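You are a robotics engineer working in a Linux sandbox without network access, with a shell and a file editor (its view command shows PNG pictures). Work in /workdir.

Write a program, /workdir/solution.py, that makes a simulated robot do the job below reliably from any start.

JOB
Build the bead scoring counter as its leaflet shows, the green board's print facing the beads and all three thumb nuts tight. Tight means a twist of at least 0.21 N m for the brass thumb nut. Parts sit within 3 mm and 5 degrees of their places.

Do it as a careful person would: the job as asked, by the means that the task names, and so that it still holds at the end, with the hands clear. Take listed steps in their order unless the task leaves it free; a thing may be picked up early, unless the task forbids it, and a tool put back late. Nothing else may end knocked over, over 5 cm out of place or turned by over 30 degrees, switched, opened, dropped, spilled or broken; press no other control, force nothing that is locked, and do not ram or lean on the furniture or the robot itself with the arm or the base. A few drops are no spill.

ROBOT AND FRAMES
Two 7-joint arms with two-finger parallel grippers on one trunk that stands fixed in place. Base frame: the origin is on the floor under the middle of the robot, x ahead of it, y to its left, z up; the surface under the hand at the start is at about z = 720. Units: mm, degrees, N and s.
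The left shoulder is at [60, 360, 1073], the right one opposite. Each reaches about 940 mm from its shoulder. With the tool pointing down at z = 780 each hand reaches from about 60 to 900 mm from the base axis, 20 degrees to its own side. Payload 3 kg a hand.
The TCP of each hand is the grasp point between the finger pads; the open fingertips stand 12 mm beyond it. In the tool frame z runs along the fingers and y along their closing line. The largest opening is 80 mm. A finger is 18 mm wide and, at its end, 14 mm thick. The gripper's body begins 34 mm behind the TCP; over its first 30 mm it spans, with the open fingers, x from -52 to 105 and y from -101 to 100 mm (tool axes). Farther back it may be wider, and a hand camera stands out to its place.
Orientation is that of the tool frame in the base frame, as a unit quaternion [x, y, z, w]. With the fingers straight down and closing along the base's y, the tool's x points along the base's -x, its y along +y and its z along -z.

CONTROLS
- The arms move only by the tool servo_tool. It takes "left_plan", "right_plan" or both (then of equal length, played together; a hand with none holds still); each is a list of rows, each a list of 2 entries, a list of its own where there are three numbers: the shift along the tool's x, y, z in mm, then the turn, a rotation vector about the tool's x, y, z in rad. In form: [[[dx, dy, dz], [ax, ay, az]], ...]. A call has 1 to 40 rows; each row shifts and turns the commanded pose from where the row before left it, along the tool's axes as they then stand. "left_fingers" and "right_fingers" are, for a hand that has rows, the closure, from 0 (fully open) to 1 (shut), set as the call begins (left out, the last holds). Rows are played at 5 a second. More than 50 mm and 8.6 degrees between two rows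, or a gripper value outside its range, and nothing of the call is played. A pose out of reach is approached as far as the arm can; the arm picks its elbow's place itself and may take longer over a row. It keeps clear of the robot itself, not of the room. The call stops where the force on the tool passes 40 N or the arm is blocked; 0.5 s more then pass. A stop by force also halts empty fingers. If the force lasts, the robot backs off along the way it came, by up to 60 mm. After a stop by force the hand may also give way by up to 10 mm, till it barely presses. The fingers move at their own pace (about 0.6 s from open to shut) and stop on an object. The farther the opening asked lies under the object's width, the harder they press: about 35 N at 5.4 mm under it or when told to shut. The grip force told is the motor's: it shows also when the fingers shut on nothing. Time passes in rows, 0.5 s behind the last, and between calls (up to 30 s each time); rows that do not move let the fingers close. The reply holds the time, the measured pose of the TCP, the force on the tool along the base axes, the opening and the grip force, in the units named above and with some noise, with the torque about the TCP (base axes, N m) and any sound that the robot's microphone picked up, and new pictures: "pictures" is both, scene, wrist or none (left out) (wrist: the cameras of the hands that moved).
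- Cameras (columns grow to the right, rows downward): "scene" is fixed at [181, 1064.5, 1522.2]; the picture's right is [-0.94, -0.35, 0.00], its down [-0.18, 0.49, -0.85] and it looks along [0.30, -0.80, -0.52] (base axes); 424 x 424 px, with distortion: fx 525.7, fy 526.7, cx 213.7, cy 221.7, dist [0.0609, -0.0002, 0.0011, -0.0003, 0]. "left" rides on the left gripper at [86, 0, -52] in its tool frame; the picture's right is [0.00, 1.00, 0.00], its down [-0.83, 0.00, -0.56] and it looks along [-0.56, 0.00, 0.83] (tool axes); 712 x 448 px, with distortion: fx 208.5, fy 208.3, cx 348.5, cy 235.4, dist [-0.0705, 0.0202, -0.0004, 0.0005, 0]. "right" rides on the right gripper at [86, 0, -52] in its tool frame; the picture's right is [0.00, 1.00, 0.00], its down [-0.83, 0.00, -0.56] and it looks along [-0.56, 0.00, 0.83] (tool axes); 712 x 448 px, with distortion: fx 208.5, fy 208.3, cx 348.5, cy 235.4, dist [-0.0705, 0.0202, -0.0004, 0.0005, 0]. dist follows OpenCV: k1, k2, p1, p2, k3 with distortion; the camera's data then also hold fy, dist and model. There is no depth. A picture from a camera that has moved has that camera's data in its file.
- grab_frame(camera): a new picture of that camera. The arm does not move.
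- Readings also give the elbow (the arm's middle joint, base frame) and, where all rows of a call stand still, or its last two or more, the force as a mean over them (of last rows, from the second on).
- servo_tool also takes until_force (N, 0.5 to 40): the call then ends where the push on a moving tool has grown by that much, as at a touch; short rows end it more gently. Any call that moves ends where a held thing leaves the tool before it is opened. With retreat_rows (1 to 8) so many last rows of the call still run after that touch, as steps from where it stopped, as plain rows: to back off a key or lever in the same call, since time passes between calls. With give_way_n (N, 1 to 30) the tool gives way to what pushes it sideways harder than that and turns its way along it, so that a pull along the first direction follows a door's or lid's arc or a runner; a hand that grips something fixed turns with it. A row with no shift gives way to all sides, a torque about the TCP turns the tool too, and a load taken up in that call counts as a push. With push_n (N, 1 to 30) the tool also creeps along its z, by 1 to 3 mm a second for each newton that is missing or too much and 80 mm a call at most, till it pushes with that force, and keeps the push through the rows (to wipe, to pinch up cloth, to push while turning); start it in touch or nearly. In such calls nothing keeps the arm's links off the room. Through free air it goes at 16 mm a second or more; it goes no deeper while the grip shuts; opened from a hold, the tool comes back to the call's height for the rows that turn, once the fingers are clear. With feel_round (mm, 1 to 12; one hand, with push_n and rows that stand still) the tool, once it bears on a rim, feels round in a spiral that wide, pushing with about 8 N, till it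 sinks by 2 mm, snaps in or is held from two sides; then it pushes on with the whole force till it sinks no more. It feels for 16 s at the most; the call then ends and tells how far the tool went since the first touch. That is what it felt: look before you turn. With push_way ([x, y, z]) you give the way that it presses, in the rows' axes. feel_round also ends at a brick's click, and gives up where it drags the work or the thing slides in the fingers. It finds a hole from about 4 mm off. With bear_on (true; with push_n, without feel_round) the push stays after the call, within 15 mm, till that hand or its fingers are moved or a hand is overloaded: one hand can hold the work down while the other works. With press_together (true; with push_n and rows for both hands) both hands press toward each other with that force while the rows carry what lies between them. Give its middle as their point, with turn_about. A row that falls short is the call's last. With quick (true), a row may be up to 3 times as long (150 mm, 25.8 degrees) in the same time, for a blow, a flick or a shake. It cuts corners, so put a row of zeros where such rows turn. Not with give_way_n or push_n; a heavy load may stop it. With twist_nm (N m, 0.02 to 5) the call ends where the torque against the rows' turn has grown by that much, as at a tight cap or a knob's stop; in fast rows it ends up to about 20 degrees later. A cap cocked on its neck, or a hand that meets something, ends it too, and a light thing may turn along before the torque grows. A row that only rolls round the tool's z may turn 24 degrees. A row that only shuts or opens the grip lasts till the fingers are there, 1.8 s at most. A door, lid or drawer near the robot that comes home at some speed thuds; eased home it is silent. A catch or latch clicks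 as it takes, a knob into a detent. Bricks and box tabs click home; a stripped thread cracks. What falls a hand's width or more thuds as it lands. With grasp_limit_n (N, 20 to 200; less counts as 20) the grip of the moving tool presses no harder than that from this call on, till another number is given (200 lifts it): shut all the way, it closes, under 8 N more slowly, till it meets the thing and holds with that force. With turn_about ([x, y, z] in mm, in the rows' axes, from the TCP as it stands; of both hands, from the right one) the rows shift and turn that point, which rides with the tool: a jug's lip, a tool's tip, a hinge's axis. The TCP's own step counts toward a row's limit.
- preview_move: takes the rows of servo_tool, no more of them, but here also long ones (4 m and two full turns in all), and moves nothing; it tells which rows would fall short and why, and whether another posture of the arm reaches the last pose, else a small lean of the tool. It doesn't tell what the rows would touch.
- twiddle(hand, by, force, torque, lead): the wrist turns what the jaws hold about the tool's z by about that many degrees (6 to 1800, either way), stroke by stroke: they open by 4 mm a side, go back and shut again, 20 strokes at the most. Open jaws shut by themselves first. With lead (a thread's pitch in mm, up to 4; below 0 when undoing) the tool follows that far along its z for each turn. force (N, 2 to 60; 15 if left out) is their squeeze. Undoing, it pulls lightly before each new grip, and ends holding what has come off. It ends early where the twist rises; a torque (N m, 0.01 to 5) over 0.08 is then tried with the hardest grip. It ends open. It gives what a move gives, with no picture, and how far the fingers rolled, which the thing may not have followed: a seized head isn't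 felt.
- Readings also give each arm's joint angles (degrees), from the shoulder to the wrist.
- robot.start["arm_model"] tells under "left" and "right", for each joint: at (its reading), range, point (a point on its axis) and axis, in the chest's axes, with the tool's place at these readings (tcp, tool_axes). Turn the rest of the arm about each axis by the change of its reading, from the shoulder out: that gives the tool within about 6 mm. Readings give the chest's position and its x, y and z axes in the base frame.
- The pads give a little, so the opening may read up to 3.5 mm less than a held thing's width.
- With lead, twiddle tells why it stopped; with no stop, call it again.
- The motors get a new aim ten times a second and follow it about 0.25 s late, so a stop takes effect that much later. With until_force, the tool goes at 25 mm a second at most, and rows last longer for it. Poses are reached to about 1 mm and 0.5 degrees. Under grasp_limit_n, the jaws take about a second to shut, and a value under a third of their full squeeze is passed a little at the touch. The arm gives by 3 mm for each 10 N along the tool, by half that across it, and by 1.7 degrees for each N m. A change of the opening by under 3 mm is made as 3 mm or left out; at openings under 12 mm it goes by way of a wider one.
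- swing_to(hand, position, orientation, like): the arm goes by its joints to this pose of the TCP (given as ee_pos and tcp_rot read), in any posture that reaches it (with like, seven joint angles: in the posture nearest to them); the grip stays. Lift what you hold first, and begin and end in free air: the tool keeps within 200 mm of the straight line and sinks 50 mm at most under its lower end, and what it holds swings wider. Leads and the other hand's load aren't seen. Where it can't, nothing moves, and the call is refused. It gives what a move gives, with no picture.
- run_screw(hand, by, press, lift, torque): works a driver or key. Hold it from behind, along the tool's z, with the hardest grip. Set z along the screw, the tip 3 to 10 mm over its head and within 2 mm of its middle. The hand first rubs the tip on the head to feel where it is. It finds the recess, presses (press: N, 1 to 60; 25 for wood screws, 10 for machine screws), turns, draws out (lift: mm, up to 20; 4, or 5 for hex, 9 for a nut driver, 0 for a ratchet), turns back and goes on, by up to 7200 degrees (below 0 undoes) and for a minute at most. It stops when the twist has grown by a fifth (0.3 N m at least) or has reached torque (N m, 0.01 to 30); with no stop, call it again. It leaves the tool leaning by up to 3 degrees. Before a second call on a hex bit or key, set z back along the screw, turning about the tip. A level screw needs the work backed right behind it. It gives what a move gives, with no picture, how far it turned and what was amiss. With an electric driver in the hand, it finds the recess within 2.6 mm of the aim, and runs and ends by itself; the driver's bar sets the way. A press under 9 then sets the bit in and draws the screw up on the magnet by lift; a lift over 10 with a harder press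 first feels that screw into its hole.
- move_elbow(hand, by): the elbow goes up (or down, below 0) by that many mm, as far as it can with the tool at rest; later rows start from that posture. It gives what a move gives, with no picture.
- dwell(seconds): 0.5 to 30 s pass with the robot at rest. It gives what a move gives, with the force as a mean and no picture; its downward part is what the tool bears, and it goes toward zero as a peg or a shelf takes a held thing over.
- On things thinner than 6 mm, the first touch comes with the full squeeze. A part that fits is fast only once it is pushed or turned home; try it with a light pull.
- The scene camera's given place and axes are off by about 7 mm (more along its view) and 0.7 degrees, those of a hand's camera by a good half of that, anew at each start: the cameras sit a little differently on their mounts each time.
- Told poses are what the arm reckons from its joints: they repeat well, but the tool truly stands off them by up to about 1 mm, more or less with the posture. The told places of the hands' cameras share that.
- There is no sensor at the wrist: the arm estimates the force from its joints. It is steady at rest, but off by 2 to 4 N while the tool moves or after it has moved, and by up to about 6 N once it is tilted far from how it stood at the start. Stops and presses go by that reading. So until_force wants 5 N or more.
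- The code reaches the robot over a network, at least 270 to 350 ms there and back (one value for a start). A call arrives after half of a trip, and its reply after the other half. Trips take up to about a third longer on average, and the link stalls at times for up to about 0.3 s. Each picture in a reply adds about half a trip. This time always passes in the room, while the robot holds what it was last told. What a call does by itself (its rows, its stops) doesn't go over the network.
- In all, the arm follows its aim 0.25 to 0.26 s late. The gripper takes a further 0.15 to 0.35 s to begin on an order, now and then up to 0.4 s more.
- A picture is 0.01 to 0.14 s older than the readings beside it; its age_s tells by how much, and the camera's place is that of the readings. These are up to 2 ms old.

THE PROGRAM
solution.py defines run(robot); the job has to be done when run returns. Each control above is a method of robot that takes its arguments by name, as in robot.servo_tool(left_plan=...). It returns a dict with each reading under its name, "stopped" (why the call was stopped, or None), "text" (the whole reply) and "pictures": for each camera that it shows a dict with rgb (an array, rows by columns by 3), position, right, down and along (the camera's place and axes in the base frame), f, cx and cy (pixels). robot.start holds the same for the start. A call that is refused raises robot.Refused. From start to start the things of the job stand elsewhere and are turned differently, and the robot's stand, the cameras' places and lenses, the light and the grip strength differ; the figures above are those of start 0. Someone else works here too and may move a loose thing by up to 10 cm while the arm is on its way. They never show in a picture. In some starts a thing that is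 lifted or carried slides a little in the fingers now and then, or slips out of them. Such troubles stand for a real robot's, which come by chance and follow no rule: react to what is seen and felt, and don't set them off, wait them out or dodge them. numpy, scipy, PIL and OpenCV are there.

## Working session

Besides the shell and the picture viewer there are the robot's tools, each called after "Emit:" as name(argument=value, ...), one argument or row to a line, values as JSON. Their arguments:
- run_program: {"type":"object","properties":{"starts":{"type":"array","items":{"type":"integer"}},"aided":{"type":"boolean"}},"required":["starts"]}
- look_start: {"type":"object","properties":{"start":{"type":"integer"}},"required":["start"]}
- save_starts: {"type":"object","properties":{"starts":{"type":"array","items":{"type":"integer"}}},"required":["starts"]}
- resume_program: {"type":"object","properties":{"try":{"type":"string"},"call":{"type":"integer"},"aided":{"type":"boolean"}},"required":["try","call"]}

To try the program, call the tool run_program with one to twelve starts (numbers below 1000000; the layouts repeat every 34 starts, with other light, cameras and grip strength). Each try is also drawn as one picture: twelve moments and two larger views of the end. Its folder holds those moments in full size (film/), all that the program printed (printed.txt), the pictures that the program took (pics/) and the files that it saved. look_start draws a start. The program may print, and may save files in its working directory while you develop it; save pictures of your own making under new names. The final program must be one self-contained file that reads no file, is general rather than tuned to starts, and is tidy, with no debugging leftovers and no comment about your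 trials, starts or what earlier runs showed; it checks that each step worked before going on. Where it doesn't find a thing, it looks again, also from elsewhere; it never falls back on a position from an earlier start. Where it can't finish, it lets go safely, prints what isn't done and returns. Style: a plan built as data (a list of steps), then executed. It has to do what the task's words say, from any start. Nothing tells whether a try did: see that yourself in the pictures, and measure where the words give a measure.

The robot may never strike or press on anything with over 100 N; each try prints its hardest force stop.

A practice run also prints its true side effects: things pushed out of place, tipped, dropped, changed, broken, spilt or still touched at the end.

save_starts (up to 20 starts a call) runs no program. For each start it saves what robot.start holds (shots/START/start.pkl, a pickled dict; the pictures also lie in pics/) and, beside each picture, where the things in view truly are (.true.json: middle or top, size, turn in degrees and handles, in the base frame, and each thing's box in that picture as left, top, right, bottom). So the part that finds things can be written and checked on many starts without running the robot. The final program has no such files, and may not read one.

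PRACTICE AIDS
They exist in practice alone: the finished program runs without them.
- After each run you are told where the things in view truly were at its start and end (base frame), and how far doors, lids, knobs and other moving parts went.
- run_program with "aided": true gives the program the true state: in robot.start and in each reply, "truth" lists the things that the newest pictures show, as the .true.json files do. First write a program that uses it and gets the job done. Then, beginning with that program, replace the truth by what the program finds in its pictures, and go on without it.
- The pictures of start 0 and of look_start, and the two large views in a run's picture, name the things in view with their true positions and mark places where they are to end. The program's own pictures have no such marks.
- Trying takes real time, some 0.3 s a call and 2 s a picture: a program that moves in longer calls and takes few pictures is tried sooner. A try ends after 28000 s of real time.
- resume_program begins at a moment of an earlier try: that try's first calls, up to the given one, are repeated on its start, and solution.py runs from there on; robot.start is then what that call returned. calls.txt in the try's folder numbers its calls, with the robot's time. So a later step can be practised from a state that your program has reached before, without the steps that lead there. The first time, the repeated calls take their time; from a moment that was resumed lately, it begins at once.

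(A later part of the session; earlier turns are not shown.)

```bash
cd /workdir && sed -n 78,95p src/b_shapes.py; cat src/d_arm.py src/e_world.py src/f_hand.py
```

```text
# Sizes in mm. The base, the bar and the board have their x across and their y along their length;
# the origin of each is the middle of its top. A nut's origin is the middle of its top, a bead's its centre.
PITCH, BASE_TOP, SHOULDER, TIP, GROOVE = 62.0, TABLE + 20, TABLE + 165, TABLE + 195, 23.3
BEAD_HEIGHT, NUT_HEIGHT, BAR_HEIGHT, BOARD_HEIGHT, BOARD_HALF = 20.0, 14.0, 14.0, 159.0, 80.0
BOARD_TOP = TABLE + 163.5           # in its stand as in the groove
HOLES = np.array([[0, PITCH, 0], [0, 0, 0], [0, -PITCH, 0]])
BEAD = Shape([np.concatenate([circle(11.2 + 6.9 * np.cos(a), side * (1 + 9 * np.sin(a)))
                              for a in np.linspace(0, np.pi / 2, 6) for side in (1, -1)])],
             [chain(circle(5.0, 8.8, 8))])
NUT = Shape([np.r_[circle(14.8), circle(14.8, -8.8)]], [chain(circle(3.1, 0, 8))])
UPTURNED_NUT = Shape([np.r_[circle(14.8, -5.2), circle(14.8, -NUT_HEIGHT)], np.r_[circle(9), circle(9, -5.2)]], NUT.lines)
# A part that has fallen may lie any way round. These outlines have their origin in the middle of the widest part.
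FALLEN_BEAD = Shape(BEAD.bodies)
FALLEN_NUT = Shape([np.r_[circle(14.8, 4.4), circle(14.8, -4.4), circle(8, -9.6)]])
BAR = Shape([corners([-29, -95, -BAR_HEIGHT], [29, 95, 0])], [chain(circle(3.3, 0, 10)) + hole for hole in HOLES])
JIG = Shape([], [rectangle(43.5, 116, -8)])
FRAME = Shape([], [rectangle(29, 95), rectangle(2.2, 80.2, 0, GROOVE)]
              + [chain(circle(4.5, 0, 10)) + hole - [GROOVE, 0, 0] for hole in HOLES])


SIDE = {"left": 1, "right": -1}
TRAVEL = TABLE + 265        # at this height of the TCP a hand clears everything on the table


def tool_axes(yaw=0.0, pitch=0.0):
    """The tool pointing down. At yaw 0 its camera is toward the robot; a pitch above 0 lowers the camera."""
    return frame(yaw) @ turn([0, 1, 0], -pitch) @ np.diag([-1.0, 1.0, -1.0])


class Solid:
    """The convex body that some points span."""

    def __init__(self, *points):
        self.points = np.concatenate(points)
        self.faces = np.unique(ConvexHull(self.points).equations.round(3), axis=0)
        self.low, self.high = self.points.min(0) - 40, self.points.max(0) + 40


def clearance(solids, points):
    """How near the nearest point is to any of the solids, up to 40 mm; below 0 inside."""
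    least = 40.0
    for solid in solids:
        near = points[((points > solid.low) & (points < solid.high)).all(1)]
        least = (near @ solid.faces[:, :3].T + solid.faces[:, 3]).max(1).min(initial=least)
    return least


def wheel(radius, y):
    return circle(radius, y, 16)[:, [0, 2, 1]]


# The hand in the tool's axes. The wrist and the forearm from the wrist joint, with y toward the joint's housing.
FINGER_BOXES = corners([-9, 0, -6], [9, 14, 10]), corners([-10, 8, -34], [10, 30, -8])
HAND_SOLIDS = [Solid(corners([-21, -101, -34], [21, 101, -34]), corners([-31, -102, -95], [31, 102, -60])),
               Solid(circle(44, -100, 16), circle(44, -156, 16), corners([-22, -95, -130], [22, -95, -104])),
               Solid(corners([70, -16, -76], [105, 16, -40])), Solid(corners([25, -9, -96], [80, 9, -60])),
               Solid(corners([-52, -21, -68], [-20, 21, -34]))]
WRIST_SOLIDS = [Solid(wheel(46, 46), wheel(46, -25), wheel(32, -45), circle(44, -51, 16) + [88, 0, 0],
                      circle(40, 76, 16) + [88, 0, 0])]
FOREARM_SOLIDS = [Solid(wheel(53, 46), wheel(50, 95), wheel(32, 128), corners([-30, 62, 140], [30, 105, 140])),
                  Solid(corners([-30, 62, 100], [30, 105, 100]), circle(55, 205, 16), circle(62, 330, 16),
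                        circle(45, 165, 16) + [0, 20, 0])]


class Arm:
    """An arm's joints, for telling which poses it reaches and what room it needs there."""

    def __init__(self, start, hand):
        model = start["arm_model"][hand]
        chest, axes = np.array(start["chest position"]), np.array(start["chest axes"])
        self.at, self.range = np.array(model["at"]), np.array(model["range"])
        self.points, self.axes = chest + np.array(model["point"]) @ axes, unit(np.array(model["axis"]) @ axes)
        self.tcp, self.tool = tool_pose(start, hand)
        self.side = SIDE[hand]
        self.rest = np.array([380, 520 * self.side, TABLE + 300])

    def forward(self, angles):
        """For many sets of joint angles: the joints' points and axes, the TCP and the tool's axes."""
        spin, shift = np.tile(np.eye(3), (len(angles), 1, 1)), np.zeros((len(angles), 3))
        points, axes = [], []
        for point, axis, angle in zip(self.points, self.axes, (angles - self.at).T):
            points.append(spin @ point + shift)
            axes.append(spin @ axis)
            spin = spin @ turn(np.outer(angle, axis), 1)
            shift = points[-1] - spin @ point
        return np.stack(points, 1), np.stack(axes, 1), spin @ self.tcp + shift, spin @ self.tool

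    def solve(self, places, tools, swivel=0.0):
        """Joint angles with the elbow up for many tool poses, and the degrees left to the nearest joint stop."""
        angles = np.tile(self.at, (len(places), 1))
        for step in range(24):
            points, axes, tcp, tool = self.forward(angles)
            if step == 0:
                angles[:, 6] += np.degrees(np.arctan2((np.cross(tool[..., 1], tools[..., 1]) * axes[:, 6]).sum(1),
                                                      (tool[..., 1] * tools[..., 1]).sum(1)))
                continue
            error = np.c_[(places - tcp) / 300, Rotation.from_matrix(tools @ tool.transpose(0, 2, 1)).as_rotvec(),
                          np.radians(swivel - angles[:, 2]) * 0.1]
            rates = np.concatenate([np.cross(axes, tcp[:, None] - points) / 300, axes,
                                    np.broadcast_to(0.1 * np.eye(7)[:, 2:3], (len(places), 7, 1))], 2)
            change = np.linalg.solve(rates @ rates.transpose(0, 2, 1) + 0.002 * np.eye(7), rates @ error[..., None])
            angles += np.clip(np.degrees(change[..., 0]), -12, 12)
            angles[:, :6] = np.clip(angles[:, :6], *self.range[:6].T)
        middle = self.range[6].mean()
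        angles[:, 6] = (angles[:, 6] - middle + 180) % 360 - 180 + middle
        spare = np.minimum(angles - self.range[:, 0], self.range[:, 1] - angles)
        spare[:, 3] = np.minimum(spare[:, 3], angles[:, 3] - 27)       # at about 27 degrees the arm is stretched
        spare[:, 6] -= 10
        return angles, np.where(np.linalg.norm(error[:, :6], axis=1) < 0.01, spare.min(1), -1)

    def links(self, angles):
        """The poses of the forearm and of the wrist, for each set of joint angles."""
        points, axes, tcp, tool = self.forward(angles)
        wrist, side, up = points[:, 4], -self.side * axes[:, 5], -tool[..., 2]
        back = axes[:, 4] * np.sign(((points[:, 3] - wrist) * axes[:, 4]).sum(1, keepdims=True))
        out = unit(tcp - wrist - up * ((tcp - wrist) * up).sum(1, keepdims=True))
        return (wrist, np.stack([np.cross(side, back), side, back], 2)), (wrist, np.stack([out, side, up], 2))

    def room(self, places, tools, gap, obstacles, swivel=0.0):
        """For many tool poses, reached from above: about how far (mm) each may be missed without a touch or a stop."""
        way = np.linspace(places, places * [1, 1, 0] + [0, 0, TRAVEL], 3)
        angles, spare = self.solve(np.concatenate(way), np.tile(tools, (3, 1, 1)), swivel)
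        spare = (spare.reshape(3, -1) * [[1], [2], [2]]).min(0)
        forearm, wrist = self.links(angles[:len(places)])
        fingers = [Solid(FINGER_BOXES[k] * [1, side, 1] + [0, side * gap / 2, 0]) for k in (0, 1) for side in (1, -1)]
        lowest = np.min([(tools[:, 2] @ solid.points.T).min(1) for solid in HAND_SOLIDS], 0) + places[:, 2]
        from_other = np.linalg.norm((places - self.rest * [1, -1, 1])[:, :2], axis=1) - 320
        rooms = np.where(spare > 0, np.min([2 * spare, 2 * (lowest - TABLE), from_other], 0), -99.0)
        for k in np.flatnonzero(rooms > 0):
            local = (obstacles - places[k]) @ tools[k]
            rooms[k] = min(rooms[k], 2 * clearance(fingers, local) + 4, clearance(HAND_SOLIDS, local),
                           clearance(WRIST_SOLIDS, (obstacles - wrist[0][k]) @ wrist[1][k]),
                           clearance(FOREARM_SOLIDS, (obstacles - forearm[0][k]) @ forearm[1][k]))
        return rooms


def block(pose, low, high, step=9):
    """Points that fill a box in the frame of a part."""
    spans = [np.linspace(a, b, int(np.ceil((b - a) / step)) + 1) for a, b in zip(low, high)]
    return pose[0] + np.stack(np.meshgrid(*spans), -1).reshape(-1, 3) @ pose[1].T


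HOME_ROD = {"white": 0, "yellow": 1, "red": 2}        # four of each, then a black bead on every rod


@dataclass(eq=False)
class Loose:
    """A bead or a nut on the table."""
    kind: str
    place: np.ndarray


def inside(pose, points, half_x, half_y, x=0.0):
    local = (points - pose[0]) @ pose[1]
    return box(local[..., 0] - x, local[..., 1], half_x, half_y)


def level(place, z):
    return np.r_[place[:2], z]


class World:
    """What is known of the table. Poses are (place, axes)."""

    def __init__(self):
        self.base = self.bar = self.board = self.stand = self.leaflet = None
        self.aside = None           # where the frame stands while it is out of its jig, which is at base
        self.loose, self.clutter, self.bare = [], np.zeros((0, 3)), np.zeros((0, 3))
        self.stacks, self.nuts_on = [0, 0, 0], [False, False, False]
        self.board_in = self.bar_on = self.frame_adrift = False

    def changed(self, **state):
        """The same table in another state, to plan ahead."""
        other = copy.copy(self)
        vars(other).update(state)
        return other

    def of_kind(self, kind):
        return [item for item in self.loose if item.kind == kind]

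    def missing(self):
        """The kinds of bead or nut of which fewer are known than are still needed."""
        needed = {"black": sum(count < 5 for count in self.stacks), "nut": self.nuts_on.count(False),
                  **{colour: 4 - self.stacks[index] for colour, index in HOME_ROD.items()}}
        return [kind for kind, count in needed.items() if len(self.of_kind(kind)) < count]

    @property
    def frame(self):
        return self.aside or self.base

    def rod(self, index, z):
        return self.frame[0] + self.frame[1] @ (HOLES[index] + [0, 0, z - BASE_TOP])

    def seated_board(self):
        return self.base[0] + self.base[1] @ [GROOVE, 0, BOARD_TOP - BASE_TOP], self.base[1]

    def seated_bar(self):
        return self.rod(1, SHOULDER + BAR_HEIGHT), self.base[1]

    def leaning_leaflet(self):
        return self.leaflet[0], self.leaflet[1] @ turn([0, 1, 0], 32)

    def bead_columns(self):
        return [self.rod(k, BASE_TOP) + np.r_[circle(19), circle(19, BEAD_HEIGHT * count + 1)]
                for k, count in enumerate(self.stacks) if count]

    def screens(self):
        """Tall things that hide the table behind them."""
        boxes = [(self.seated_board() if self.board_in else self.board, [-3, -82, -160], [3, 82, 3]),
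                 (self.bar_on and self.seated_bar(), [-30, -96, -15], [30, 96, 15]),
                 (self.leaflet and self.leaning_leaflet(), [0, -212, 0], [1, 212, 315])]
        return [pose[0] + corners(low, high) @ pose[1].T for pose, low, high in boxes if pose] + self.bead_columns()

    def taken(self, points, margin):
        """Which points lie on the jig, the frame, the bar, the board's stand or the leaflet."""
        zones = [(self.base, 43.5, 116, 0), (self.aside, 29, 95, 0), (None if self.bar_on else self.bar, 29, 95, 0),
                 (self.stand, 22, 92, 0), (self.leaflet, 150, 210, 150)]
        return np.any([inside(pose, points, x + margin, y + margin, middle)
                       for pose, x, y, middle in zones if pose], 0)

    def unknown(self, points):
        """Which points lie over the table and away from the beads and nuts that are known."""
        known = [item.place for item in self.loose] + [self.rod(k, TABLE) for k in range(3) if self.stacks[k]]
        from_bare, from_known = (KDTree(np.reshape(some, (-1, 3))[:, :2]).query(points[..., :2])[0]
                                 for some in (self.bare, known))
        return (from_bare < 70) & (from_known > 16) & ~inside(self.leaflet, points, 150, 210, 150)

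    def note_clutter(self, views):
        """Whatever else is large on the table is kept clear of, up to the height of the board."""
        tones, grid = mosaic(views, AREA, TABLE + 15, 4.0)
        top = table_top(tones)
        solid = ndimage.binary_closing(grey_in(tones) & top & ~self.taken(grid, 12), np.ones((9, 9)))
        solid = ndimage.binary_opening(solid, np.ones((15, 15)))
        core = ndimage.binary_erosion(solid, iterations=4)
        rim, wall = (grid[mask & ~ndimage.binary_erosion(mask)][::2] for mask in (solid, core))
        self.clutter = np.concatenate([rim] + [wall + [0, 0, z] for z in range(15, 160, 20)])
        self.bare = grid[::5, ::5][ndimage.binary_erosion(top & ~solid, iterations=15)[::5, ::5]]

    def obstacles(self, *but):
        """Points on everything that the arms must keep clear of, but for some parts or rods."""
        parts = [self.clutter, block(self.base, [-43.5, -116, -8], [43.5, 116, -8]),
                 block(self.frame, [-29, -95, 0], [29, 95, 0])]
        for k, count in enumerate(self.stacks):
            parts += [self.rod(k, z) + circle(4 if z < SHOULDER else 2.5, 0, 4)
                      for z in np.arange(TIP, BASE_TOP, -10) if k not in but]
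            parts += [self.rod(k, BASE_TOP + 10 * n) + circle(18, 0, 12) for n in range(1, 2 * count + 1)]
        parts += [item.place + circle(15 if item.kind == "nut" else 18, z, 16)
                  for item in self.loose if item not in but for z in (0, -8 if item.kind == "nut" else 8)]
        board = self.seated_board() if self.board_in else self.board
        if board and "board" not in but:
            parts.append(block(board, [0, -80, -150], [0, 80, 0]))
        if self.stand:
            parts.append(block(self.stand, [-22, -92, 0], [22, 92, 0]))
        bar = self.seated_bar() if self.bar_on else self.bar
        if bar and "bar" not in but:
            parts.append(block(bar, [-29, -95, -BAR_HEIGHT], [29, 95, 0], 14))
        if self.leaflet:
            parts.append(block(self.leaning_leaflet(), [-3, -214, 0], [-3, 214, 315], 12))
        return np.concatenate(parts)


DRIFT = 18                  # degrees that an upper arm may wander round its axis
STILL = [[0, 0, 0], [0, 0, 0]]
UP = np.array([0.0, 0.0, 1.0])


class Trouble(Exception):
    """A step did not go as it should."""


@dataclass
class Grip:
    """For a kind of part: how far the fingers open round it, and between which widths they shut on it."""
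    opening: float
    least: float
    most: float


GRIPS = {"nut": Grip(44, 27, 31), "bar": Grip(74, 55, 60.5), "board": Grip(26, 2, 6), "frame": Grip(30, 6, 11),
         **dict.fromkeys(("white", "yellow", "red", "black"), Grip(50, 32.5, 37))}


@dataclass
class Load:
    """A part in the fingers: its pose and the tool's at one moment, and the tool's where it was taken."""
    kind: str
    part: tuple
    tool: tuple
    origin: tuple


def carried(pose, before, after):
    """Where a pose goes when it rides along from one pose to another."""
    spin = after[1] @ before[1].T
    return after[0] + spin @ (pose[0] - before[0]), spin @ pose[1]


def eased(seat, corner, shift, tilt):
    """The pose of a part whose corner is shifted from its seat, and which is tilted about that corner."""
    axes = seat[1] @ turn(tilt, 1)
    return seat[0] + seat[1] @ np.add(corner, shift) - axes @ corner, axes


def degrees_between(axes, other):
    return np.degrees(Rotation.from_matrix(axes.T @ other).magnitude())


def lean_and_yaw(tool):
    """A tool's orientation as a yaw followed by a lean (a rotation vector in degrees)."""
    axis = np.cross(UP, -tool[:, 2])
    lean = unit(axis + 1e-12) * np.degrees(np.arctan2(np.linalg.norm(axis), -tool[2, 2]))
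    return lean, yaw_of(-turn(lean, -1) @ tool)


class Hand:
    """One arm with its gripper and its camera."""

    def __init__(self, robot, name):
        self.robot, self.name, self.arm = robot, name, Arm(robot.start, name)
        self.reply, self.mount = robot.start, np.zeros(6)
        self.aim = self.pose
        self.load = None

    @property
    def pose(self):
        return tool_pose(self.reply, self.name)

    @property
    def gap(self):
        return self.reading("finger_gap")

    @property
    def part(self):
        """The pose of the part in the fingers."""
        return carried(self.load.part, self.load.tool, self.pose)

    @part.setter
    def part(self, pose):
        self.load.part, self.load.tool = pose, self.pose

    def pose_for(self, goal):
        """Where the tool stands when the part in the fingers is at the goal."""
        return carried(self.load.tool, self.load.part, goal)

    def reading(self, name):
        return self.reply[f"{self.name}_{name}"]

    def play(self, rows, opening=None, look=False, **options):
        """Plays rows. Tells whether a touch or a twist that the options ask for has ended them."""
        if opening is not None:
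            options[self.name + "_fingers"] = float(np.clip(1 - opening / 80, 0, 1))
        try:
            for first in range(0, len(rows), 40):
                options[self.name + "_plan"] = rows[first:first + 40]
                self.reply = self.robot.servo_tool(pictures="wrist" if look and first + 40 >= len(rows) else "none",
                                                   **options)
                if self.reply["stopped"]:
                    break
        except self.robot.Refused as refusal:
            self.aim = self.pose
            raise Trouble(refusal) from None
        (place, tool), (aim, aim_tool), stop = self.pose, self.aim, self.reply["stopped"] or ""
        miss = max(np.linalg.norm(place - aim) / 4, degrees_between(tool, aim_tool) / 3)
        short = rows[0] is not STILL and "until_force" not in options and miss > (3 if look else 1)
        pull = 1 if stop or short else 0.15
        self.aim = (aim + pull * (place - aim),
                    Rotation.from_rotvec(pull * Rotation.from_matrix(tool @ aim_tool.T).as_rotvec()).as_matrix()
                    @ aim_tool)
        if self.load and self.gap < 0.7 * GRIPS[self.load.kind].least:
            self.load = None
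            raise Trouble("it has slipped out of the fingers")
        if "as much as was asked" in stop or ("twist_nm" in options and ("torque" in stop or "twist" in stop)):
            return True
        if stop or short:
            raise Trouble(stop or "the arm fell short")
        return False

    def move(self, *poses, step=30, angle=8.4, rest=0, **options):
        """Goes through the poses in rows of at most step (mm) and angle (degrees), then rests for some rows."""
        rows = []
        for place, tool in poses:
            start, axes = self.aim
            spin = Rotation.from_matrix(axes.T @ tool).as_rotvec()
            count = int(np.ceil(max(np.linalg.norm(place - start) / step, np.degrees(np.linalg.norm(spin)) / angle, 1)))
            for _ in range(count):
                rows.append([((place - start) @ axes / count).tolist(), (spin / count).tolist()])
                axes = axes @ Rotation.from_rotvec(spin / count).as_matrix()
            self.aim = np.array(place, float), tool
        return self.play(rows + [STILL] * rest, **options)

    def view(self, *poses, **options):
        """Goes through the poses and takes a picture at the last."""
        self.move(*poses, rest=2, look=True, **options)
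        return View(self.reply, self.name, self.mount)

    def route(self, place, tool, height=TRAVEL):
        """Poses that lead up, over and down to a pose, turning the way round that the wrist allows."""
        start, axes = self.aim
        height = max(height, place[2])
        ends = level(start, max(start[2], height)), level(place, height)
        (lean, yaw), (new_lean, new_yaw) = lean_and_yaw(axes), lean_and_yaw(tool)
        bearing = [np.degrees(np.arctan2(*(end - self.arm.points[0])[1::-1])) for end in ends]
        roll = self.arm.solve(ends[1][None], tool[None])[0][0, 6] - self.reading("joint angles")[6]
        expected = bearing[1] - bearing[0] + self.arm.side * roll
        swing = (new_yaw - yaw - expected + 180) % 360 - 180 + expected
        count = max(np.linalg.norm(ends[1] - ends[0]) / 45, np.hypot(swing, np.linalg.norm(new_lean - lean)) / 8, 1)
        over = [(ends[0] + k * (ends[1] - ends[0]), turn(lean + k * (new_lean - lean), 1) @ tool_axes(yaw + k * swing))
                for k in np.linspace(0, 1, int(np.ceil(count)) + 1)]
        return over + [(place, tool)] * bool(place[2] < height)

    def rise(self, z=TRAVEL):
        """The pose straight above the hand."""
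        return level(self.aim[0], max(z, self.aim[0][2])), self.aim[1]

    def descend(self, place, tool):
        self.move((place, tool), step=5, until_force=8)
        if self.pose[0][2] > place[2] + 2.5:
            raise Trouble("the hand has met something")

    def ease_in(self, seat, corner, stages):
        """Sets the part into a snug seat corner first. Each stage is a shift of that corner and a tilt about it."""
        for stage in stages:
            self.move(self.pose_for(eased(seat, corner, *stage)), step=1.5, angle=0.7, until_force=10)

    def roll_left(self, way):
        """How many degrees the wrist can still roll: clockwise from above for way 1, the other way for -1."""
        sign = -way * self.arm.side
        return sign * (self.arm.range[6, int(sign > 0)] - self.reading("joint angles")[6]) - 12

    def roll(self, degrees, sink=0.0, **options):
        count = int(abs(degrees) // 23) + 1
        poses = [(self.aim[0] - k * sink * UP, self.aim[1] @ frame(k * degrees)) for k in np.arange(1, count + 1) / count]
        return self.move(*poses, angle=24, **options)

    def lift_elbow(self, slack=3):
        """Takes up the posture that the plans reckon with, where the upper arm is over slack degrees from it."""
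        place, tool = self.aim
        (angles,), (spare,) = self.arm.solve(place[None], tool[None])
        off = np.abs(angles - self.reading("joint angles"))
        if spare > 0 and (off[2] > slack or off[4] > 60):
            try:
                self.reply = self.robot.swing_to(hand=self.name, position=place.tolist(), like=angles.tolist(),
                                                 orientation=Rotation.from_matrix(tool).as_quat().tolist())
            except self.robot.Refused:
                self.reply = self.robot.move_elbow(hand=self.name, by=100)
            self.aim = self.pose

    def grip(self, kind, force=200):
        """Shuts the fingers, and lets go again if what they hold is not as wide as it should be."""
        self.move(rest=2, opening=0, grasp_limit_n=force)
        width = self.gap
        if not GRIPS[kind].least < width < GRIPS[kind].most:
            self.move(rest=1, opening=GRIPS[kind].opening)
            raise Trouble(f"the fingers shut to {width:.1f} mm")

    def carry(self, kind, part):
        self.load = Load(kind, part, self.pose, self.pose)

    def release(self, opening):
        self.load = None
        self.move(rest=2, opening=opening)

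    def withdraw(self):
        """Goes straight up, with open fingers unless they carry something."""
        with contextlib.suppress(Trouble):
            self.move(rest=3)
        if not self.load:
            self.move(rest=1, opening=max(self.gap + 10 * (self.reading("gripper_force") > 5), 26))
        self.move(self.rise(self.aim[0][2] + 30 * (self.aim[0][2] < TRAVEL - 30)), step=5)
        self.move(self.rise(), step=20)
        if not self.load:
            self.lift_elbow(DRIFT)

    def park(self):
        if np.linalg.norm(self.aim[0] - self.arm.rest) > 20:
            self.move(*self.route(self.arm.rest, tool_axes()), step=48)
            self.lift_elbow(DRIFT)
```

```bash
cd /workdir && cat src/g_plan.py src/z_run.py; cat devfoot.py mkdev.py add3.py lg.py ed.py
```

```text
AMPLE, ENOUGH, LEAST = 20.0, 8.0, 3.0        # room round the arm, in mm
PITCHES = (0, -10, 10, -20, -30, 20, -40, -50, -5, 5, -15, 15, -25, -35, -45)
YAWS = np.arange(0, 360, 10)
FACING = np.array([0, 180, 10, -10, 170, 190, 20, -20, 160, 200, 30, -30, 150, 210, 40, -40, 140, 220])


@dataclass
class Carry:
    """A way to move a part: the hand, its poses at both ends, and the least room at either."""
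    hand: object = None
    pick: tuple = None
    put: tuple = None
    room: float = -99.0
    worth: float = -99.0


def grasp_height(pitch):
    """The height of the TCP over the table at which the fingertips just clear it."""
    return 2 + 12 * np.cos(np.radians(pitch)) + 9 * abs(np.sin(np.radians(pitch)))


def entry_tilt(end, lean=4):
    """How the board is turned to meet its groove with the corner at one end first."""
    return -10 * end, lean, 0


def roomiest(hand, places, tools, gap, obstacles, costs=0.0):
    """Of some poses, the one with the most room less its cost: that pose and its room."""
    places = np.broadcast_to(places, (len(tools), 3))
    rooms = np.minimum(hand.arm.room(places, np.array(tools), gap, obstacles), AMPLE)
    best = np.argmax(rooms - costs)
    return (places[best].copy(), tools[best]), rooms[best]


def at_rod(world, index, kind):
    """The poses in which a hand leaves a bead or a nut on a rod."""
    obstacles = world.obstacles(index)

    @functools.cache
    def put(hand, pitch):
        if kind == "nut" and pitch:
            return None, -99.0
        if kind == "nut":
            return roomiest(hand, world.rod(index, TIP + 10), [tool_axes(yaw) for yaw in FACING], 40, obstacles,
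                            0.2 * np.arange(len(FACING)))
        return roomiest(hand, world.rod(index, SHOULDER - 11 + grasp_height(pitch)),
                        [tool_axes(yaw, pitch) for yaw in FACING], 44, obstacles, 0.2 * np.arange(len(FACING)))
    return put


def at_spot(world, item, spot):
    """The poses in which a hand sets a bead or a nut down on the table."""
    obstacles = world.obstacles(item)

    def put(hand, pitch):
        return roomiest(hand, level(spot, TABLE + grasp_height(pitch)), [tool_axes(yaw, pitch) for yaw in YAWS],
                        GRIPS[item.kind].opening, obstacles, 0.01 * np.abs((YAWS + 180) % 360 - 180))
    return put


def plan_carry(world, item, put, hands):
    """The best way to take a bead or a nut to where put says, with the tool leaning alike at both ends."""
    best, obstacles = Carry(), world.obstacles(item)
    for pitch in PITCHES:
        for rank, hand in enumerate(hands):
            cost = 0.1 * abs(pitch) + rank
            end, end_room = put(hand, pitch) if AMPLE - cost > best.worth else (None, -99.0)
            if end_room - cost > best.worth:
                swing = np.abs((YAWS - lean_and_yaw(end[1])[1] + 180) % 360 - 180)
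                start, room = roomiest(hand, level(item.place, TABLE + grasp_height(pitch)),
                                       [tool_axes(yaw, pitch) for yaw in YAWS], GRIPS[item.kind].opening, obstacles,
                                       0.01 * swing)
                if min(room, end_room) - cost > best.worth:
                    best = Carry(hand, start, end, min(room, end_room), min(room, end_room) - cost)
    return best


def free_spot(world, item, side=0):
    """An open place on the table in front of the jig, near its middle; with side, toward that hand."""
    x, y, _ = world.bare.T
    spots, points = world.bare[(x > 380) & (x < world.base[0][0] - 100) & (np.abs(y) < 260)], world.obstacles(item)
    apart, from_tall = (KDTree(some[:, :2]).query(spots[:, :2])[0] for some in (points, points[points[:, 2] > SHOULDER]))
    off_middle = np.linalg.norm(spots[:, :2] - [480, 100 * side], axis=1)
    return spots[np.argmax(np.minimum(apart, 55) + 0.5 * np.minimum(from_tall, 130) - 0.08 * off_middle)]


def best_carry(world, kind, index, hands):
    """Of the parts of a kind, the one that is best taken to a rod: the way and the part."""
    items, put = world.of_kind(kind), at_rod(world, index, kind)
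    best = Carry(), next(iter(items), None)
    for item in items:
        if best[0].worth < AMPLE:
            best = max(best, (plan_carry(world, item, put, hands), item), key=lambda entry: entry[0].worth)
    return best


def plan_shift(world, item, hands):
    """The best way to take a bead or a nut to an open place."""
    return plan_carry(world, item, at_spot(world, item, free_spot(world, item)), hands)


def best_shift(world, items, hands):
    """The part that is best taken to an open place: the way and the part.

    Where that is a close thing because of a neighbour, it is the neighbour."""
    def best(world, items):
        return max(((plan_shift(world, item, hands), item) for item in items), key=lambda entry: entry[0].worth)

    carry, item = best(world, items)
    for other in world.loose if carry.room < ENOUGH else ():
        if other not in items and np.linalg.norm(other.place - item.place) < 75:
            without = world.changed(loose=[rest for rest in world.loose if rest is not other])
            first = best(world, [other])
            if min(first[0].room, best(without, [item])[0].room) > max(LEAST, carry.room + 2):
                return first
    return carry, item


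def plan_frame(world, goal, hands):
    """The best way to take the frame by its middle rod and carry it low to the goal."""
    best, obstacles, hold = Carry(), world.obstacles(0, 1, 2), np.array([0, 0, SHOULDER + 1 - BASE_TOP])
    for (rank, hand), pitch, yaw in itertools.product(enumerate(hands), (0, -10, -20), (0, 180, 90, 270)):
        start, end = ((place + axes @ hold, axes @ tool_axes(yaw, pitch)) for place, axes in (world.frame, goal))
        room = hand.arm.room(np.linspace(start[0], end[0], 3), np.array([start[1], end[1], end[1]]),
                             GRIPS["frame"].opening, obstacles).min(initial=AMPLE)
        worth = room - rank - 0.15 * abs(pitch) - 2 * (yaw % 180 > 0)
        if worth > best.worth:
            best = Carry(hand, start, end, room, worth)
    return best


def places_aside(world):
    """Free places for the frame outside its jig, those first whose way is short and leads over few parts."""
    (home, axes), points = world.base, world.obstacles(0, 1, 2)
    spots = world.bare[world.bare[:, 0] < home[0] + 10]
    sole = block((np.zeros(3), axes), [-29, -95, 0], [29, 95, 0], 16)
    way = np.linspace(home, spots, 10)[:, :, None] + sole

    def distance(points, others):
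        return KDTree(others[:, :2]).query(points[..., :2], distance_upper_bound=60)[0]

    tall = world.changed(stacks=[0, 0, 0]).obstacles(0, 1, 2)
    free = ((distance(way[-1], points).min(1) > 14) & (distance(way[-1], world.bare).max(1) < 55)
            & (distance(way, tall[tall[:, 2] > TABLE + 25]).min((0, 2)) > 30))
    over_parts = (distance(way, np.array([item.place for item in world.loose])).min(2) < 20).mean(0)
    cost = np.linalg.norm(spots - home, axis=1) * (1 + 2 * over_parts)
    spots = spots[free][np.argsort(cost[free])]
    while len(spots):
        yield level(spots[0], BASE_TOP), axes
        spots = spots[np.linalg.norm(spots - spots[0], axis=1) > 70]


def plan_aside(world, items, hands):
    """Where to stand the frame so that it bars the way to the parts least, and the room that there is then."""
    best = None, -99.0
    for pose in itertools.islice(places_aside(world), 8):
        if best[1] < ENOUGH + 4 and plan_frame(world, pose, hands).room >= ENOUGH:
            moved = world.changed(aside=pose)
            rooms = [best_shift(moved, [item], hands)[0].room for item in items]
            room = min([room for room in rooms if room >= LEAST], default=-99.0) - 3 * sum(np.less(rooms, LEAST))
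            best = max(best, (pose, room), key=lambda entry: entry[1])
    return best


def plan_board(world, hand, reverse):
    """The best pose in which to take the board by its top, so that the fingers come between two rods, and its room."""
    (seat, seat_axes), own = world.seated_board(), hand.arm.side * PITCH / 2
    axes, way = frame(yaw_of(world.board[1])), -1 if reverse else 1
    options = list(itertools.product((2, -2, -5, -8), (own, -own), (90, -90)))
    places = np.array([world.board[0] + UP + y * axes[:, 1] for _, y, _ in options])
    tools = np.array([axes @ turn([0, 1, 0], lean) @ tool_axes(yaw) for lean, _, yaw in options])
    on_the_way = hand.arm.solve(places + (TRAVEL - BOARD_TOP) * UP, tools)[1]
    at_seat = hand.arm.solve(np.array([seat + seat_axes @ [15, way * y, 25] for _, y, _ in options]),
                             np.array([seat_axes @ turn(entry_tilt(way * np.sign(y)), 1) @ tool_axes(way * yaw)
                                       for _, y, yaw in options]))[1]
    return roomiest(hand, places, tools, GRIPS["board"].opening, world.obstacles("board"),
                    0.3 * np.arange(len(options)) + 2 * np.maximum(12 - np.minimum(on_the_way + 4, at_seat), 0))


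def plan_bar(world, hands):
    """The best way to take the bar, at or near its middle, and put it on the rods."""
    def at(bar, gap, obstacles):
        foot = bar[0] + (grasp_height(pitch) - BAR_HEIGHT) * UP
        return roomiest(hand, [foot + way * offset * bar[1][:, 1] for way in (1, -1)],
                        [bar[1] @ tool_axes(way * 90, pitch) for way in (1, -1)], gap, obstacles)

    best, on_table, on_frame = Carry(), world.obstacles("bar"), world.obstacles("bar", "board", 0, 1, 2)
    for (rank, hand), pitch, offset in itertools.product(enumerate(hands), (0, -10, 10, -20, -30), (0, 31, -31)):
        cost = rank + 0.3 * abs(pitch) + 0.3 * abs(offset)
        if AMPLE - cost > best.worth:
            (start, room), (end, end_room) = at(world.bar, GRIPS["bar"].opening, on_table), at(world.seated_bar(), 70, on_frame)
            if min(room, end_room) - cost > best.worth:
                best = Carry(hand, start, end, min(room, end_room), min(room, end_room) - cost)
    return best


@dataclass
class Step:
    name: str
    action: object
    arguments: tuple = ()
    tries: int = 6


RODS = ("left", "middle", "right")
PLAN = [
    Step("find the parts", Job.survey, tries=3),
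    Step("bring awkward parts into the open", Job.clear_awkward),
    *[Step(f"{colour} bead {number} on the {RODS[index]} rod", Job.thread_bead, (colour, index, number))
      for colour, index in HOME_ROD.items() for number in (1, 2, 3, 4)],
    *[Step(f"black bead on the {rod} rod", Job.thread_bead, ("black", index, 5)) for index, rod in enumerate(RODS)],
    Step("bring awkward nuts into the open", Job.clear_awkward),
    Step("board in the groove", Job.place_board, tries=3),
    Step("bar on the rods", Job.place_bar, tries=4),
    *[Step(f"nut tight on the {rod} rod", Job.place_nut, (index,), 8) for index, rod in enumerate(RODS)],
    Step("board upright", Job.right_board, tries=3),
    Step("hands clear", Job.clear_hands, tries=2),
]


def attempt(job, step):
    for number in range(step.tries):
        try:
            job.retrying = number > 0
            if job.retrying:
                job.recover()
            step.action(job, *step.arguments)
            return True
        except Trouble as trouble:
            print(f"{step.name}: {trouble}")
    return False


def run(robot):
    job = Job(robot)
    for number, step in enumerate(PLAN):
        if not attempt(job, step):
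            job.give_up()
            print("Not done:", "; ".join(rest.name for rest in PLAN[number:]))
            return
    print("The counter is built.")


# ---- development only ----
import pickle, sys, time, base64, traceback
np.set_printoptions(precision=2, suppress=True, linewidth=200)
class Spy:
    def __init__(s, robot):
        s.r, s.start, s.Refused, s.log, s.n, s.t = robot, robot.start, robot.Refused, [], 0, 0
    def __getattr__(s, name):
        def call(**k):
            r = getattr(s.r, name)(**k); s.n += 1; s.t = r.get('time_s', s.t)
            f, st = sys._getframe(1), []
            while f and f.f_code.co_name not in ('run', 'attempt'): st.append(f.f_code.co_name); f = f.f_back
            d = {a: b for a, b in r.items() if a not in ('pictures', 'truth')}
            d['pictures'] = {h: {a: b for a, b in c.items() if a != 'rgb'} for h, c in (r.get('pictures') or {}).items()}
            d['jpg'] = {h: cv2.imencode('.jpg', np.asarray(c['rgb'])[..., ::-1], [cv2.IMWRITE_JPEG_QUALITY, 96, cv2.IMWRITE_JPEG_SAMPLING_FACTOR, cv2.IMWRITE_JPEG_SAMPLING_FACTOR_444])[1] for h, c in (r.get('pictures') or {}).items()}
            s.log.append(dict(n=s.n, name=name, stack=st[::-1], args={a: (len(b) if a.endswith('plan') else b) for a, b in k.items()}, reply=d, step=s.step, real=time.time(), cpu=time.process_time()))
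            return r
        return call
def dump(job):
    return pickle.dumps(dict(world=dict(vars(job.world), loose=[(i.kind, i.place) for i in job.world.loose]),
        hands={h.name: (h.mount, h.aim, None) for h in job.hands}, order=job.hands[0].name,
        job={k: v for k, v in vars(job).items() if k not in ('world', 'hands', 'left', 'right', 'robot')}))
def load(job, blob):
    d = pickle.loads(blob); vars(job.world).update(d['world']); job.world.loose = [Loose(*i) for i in d['world']['loose']]
    for h in job.hands: h.mount, h.aim, _ = d['hands'][h.name]
    job.hands.sort(key=lambda h: h.name != d['order']); vars(job).update(d['job'])
RESUME = None
_attempt, _run, _Job = attempt, run, Job
def attempt(job, step):
    spy = job.robot; k = PLAN.index(step)
    if RESUME and k < RESUME[0] or k in SKIP: return True
    if RESUME and k == RESUME[0]: load(job, base64.b64decode(RESUME[1]))
    spy.step = k; spy.states[k] = (spy.n, dump(job))
    return _attempt(job, step)
SKIP = ()
def run(robot):
    spy = Spy(robot); spy.states = {}; spy.step = -1
    if RESUME: spy.start = dict(pickle.loads(base64.b64decode(RESUME[2])), **{k: v for k, v in robot.start.items() if k != 'arm_model' and 'ee_pos' not in k and 'tcp_rot' not in k}); spy.now = robot.start
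    try: _run(spy)
    except Exception: traceback.print_exc(file=sys.stdout)
    print('calls', spy.n, 't', spy.t, 'heard', [(e['n'], e['reply']['heard']) for e in spy.log if e['reply'].get('heard') and 'thread_bead' not in e['stack'][:1] or e['reply'].get('heard') and e['stack'][1] != 'release'])
    pickle.dump(dict(log=spy.log, states=spy.states, start={k: v for k, v in spy.start.items() if k not in ('pictures', 'truth')}), open('log.pkl', 'wb'))
if True:
    _init = Hand.__init__
    def __init(self, robot, name):
        _init(self, robot, name)
        if RESUME: self.reply = robot.now
    Hand.__init__ = __init
import sys,glob,pickle,base64
s=''.join(open(f).read() for f in sorted(glob.glob('src/*.py')));foot=open('devfoot.py').read()
for a in sys.argv[1:]:
    if a.startswith('skip='): foot=foot.replace('SKIP = ()','SKIP = '+a[5:])
    elif a.startswith('add='): foot+=open(a[4:]).read()
    else:
        run,k=a.split(':');d=pickle.load(open(glob.glob(f'runs/{run}*/log.pkl')[0],'rb'));n,blob=d['states'][int(k)]
        foot=foot.replace('RESUME = None','RESUME = '+repr((int(k),base64.b64encode(blob),base64.b64encode(pickle.dumps(d['start'])))));print('resume at call',n)
open('solution.py','w').write(s+foot);compile(s+foot,'solution.py','exec')

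def _exp(job):
    w=job.world; rng=np.random.default_rng(int(abs(w.bar[0][1])*1000))
    for k in range(8):
        kind='nut' if k%2==0 and w.of_kind('nut') else ['white','yellow','red','black'][rng.integers(4)]
        need=len(w.of_kind(kind)); World.missing=lambda s:[kind] if len(s.of_kind(kind))<need else []
        index=HOME_ROD.get(kind,int(rng.integers(3)))
        for _ in range(4):
            try:
                hand,hover=job.fetch(kind,index); break
            except Trouble as t: print('   ',job.robot.n,kind,t); job.recover()
        else: continue
        before=list(w.loose)
        route=hand.route(level(hover[0],TRAVEL),hover[1]); phase=rng.random()
        if phase<.3: hand.move(hand.rise(rng.uniform(820,940))); hand.load=None; hand.move(hand.rise(),opening=50,step=20)
        elif phase<.8 and len(route)>3:
            cut=int(rng.integers(1,len(route)-2)); hand.move(*route[:cut],step=40); hand.load=None; hand.move(*route[cut:],opening=50,step=40)
        else:
            hand.move(*route,step=40); hand.move((hover[0]+np.r_[rng.normal(0,3,2),0],hover[1]),step=20); hand.load=None; hand.move(rest=2,opening=50)
        n=job.robot.n; at=hand.pose[0]
        job.recover()
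        print(n,kind,'phase %.1f'%phase,at.round(),'->',[(i.kind,i.place[:2].round().tolist()) for i in w.loose if i not in before],'LOST' if w.missing() else '')
    World.missing=lambda s:[]
PLAN[2].action=_exp;PLAN[2].arguments=();PLAN[2].tries=1
from dev import *
import types
class Log:
    def __init__(s, pref):
        s.dir=glob.glob(f'runs/{pref}*')[0] if not glob.glob(f'runs/{pref}') else f'runs/{pref}'
        d=pickle.load(open(s.dir+'/log.pkl','rb')); s.log={e['n']:e for e in d['log']}; s.states=d['states']; s.start=d['start']
    def state(s,k=None):
        d=pickle.loads(s.states[max(s.states) if k is None else k][1]); w=World(); vars(w).update(d['world']); w.loose=[Loose(*i) for i in d['world']['loose']]
        return w,d
    def mount(s,h): return s.state()[1]['hands'][h][0]
    def reply(s,n):
        r=dict(s.log[n]['reply']); r['pictures']={h:dict(c,rgb=cv2.imdecode(r['jpg'][h],1)[...,::-1].copy()) for h,c in r['pictures'].items()}; return r
    def view(s,n,h=None):
        r=s.reply(n); h=h or next(iter(r['pictures'])); return View(r,h,s.mount(h))
    def pics(s,step=None,fn=None): return [n for n,e in s.log.items() if e['reply']['pictures'] and (step is None or e['step']==step) and (fn is None or fn in e['stack'])]
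    def show(s,a,b):
        for n in range(a,b+1):
            if n not in s.log: continue
            e=s.log[n];r=e['reply'];h='left' if 'left_plan' in e['args'] or e['args'].get('hand')=='left' else 'right'
            print(n,round(r['time_s']),'/'.join(x for x in e['stack'] if x not in('play','move'))[-44:],h[0],np.round(r[h+'_ee_pos'],1),'gap',r[h+'_finger_gap'],'F',r[h+'_force'],'T',r[h+'_wrist_torque'],'PIC' if r['pictures'] else '',(r['stopped'] or '')[:50])
def bgr(v): return v.rgb.astype(np.uint8)[...,::-1].copy()
def over(v,shape,pose,col=(0,255,0),im=None):
    im=bgr(v) if im is None else im
    for p in v.project(pose[0]+shape.edges(v,*pose).mean(1)@pose[1].T): cv2.circle(im,tuple(np.round(p).astype(int).tolist()),1,col,-1)
    return im
def sub(f,a,b):
    s=open(f).read(); assert s.count(a)==1,(f,a,s.count(a)); open(f,'w').write(s.replace(a,b))
def between(f,a,b,new):
    s=open(f).read(); i=s.index(a); j=s.index(b,i); open(f,'w').write(s[:i]+new+s[j:])
A,B,C,D,E,H,G,J,Z=['src/'+n+'.py' for n in 'a_camera b_shapes c_find d_arm e_world f_hand g_plan h_job z_run'.split()]
```

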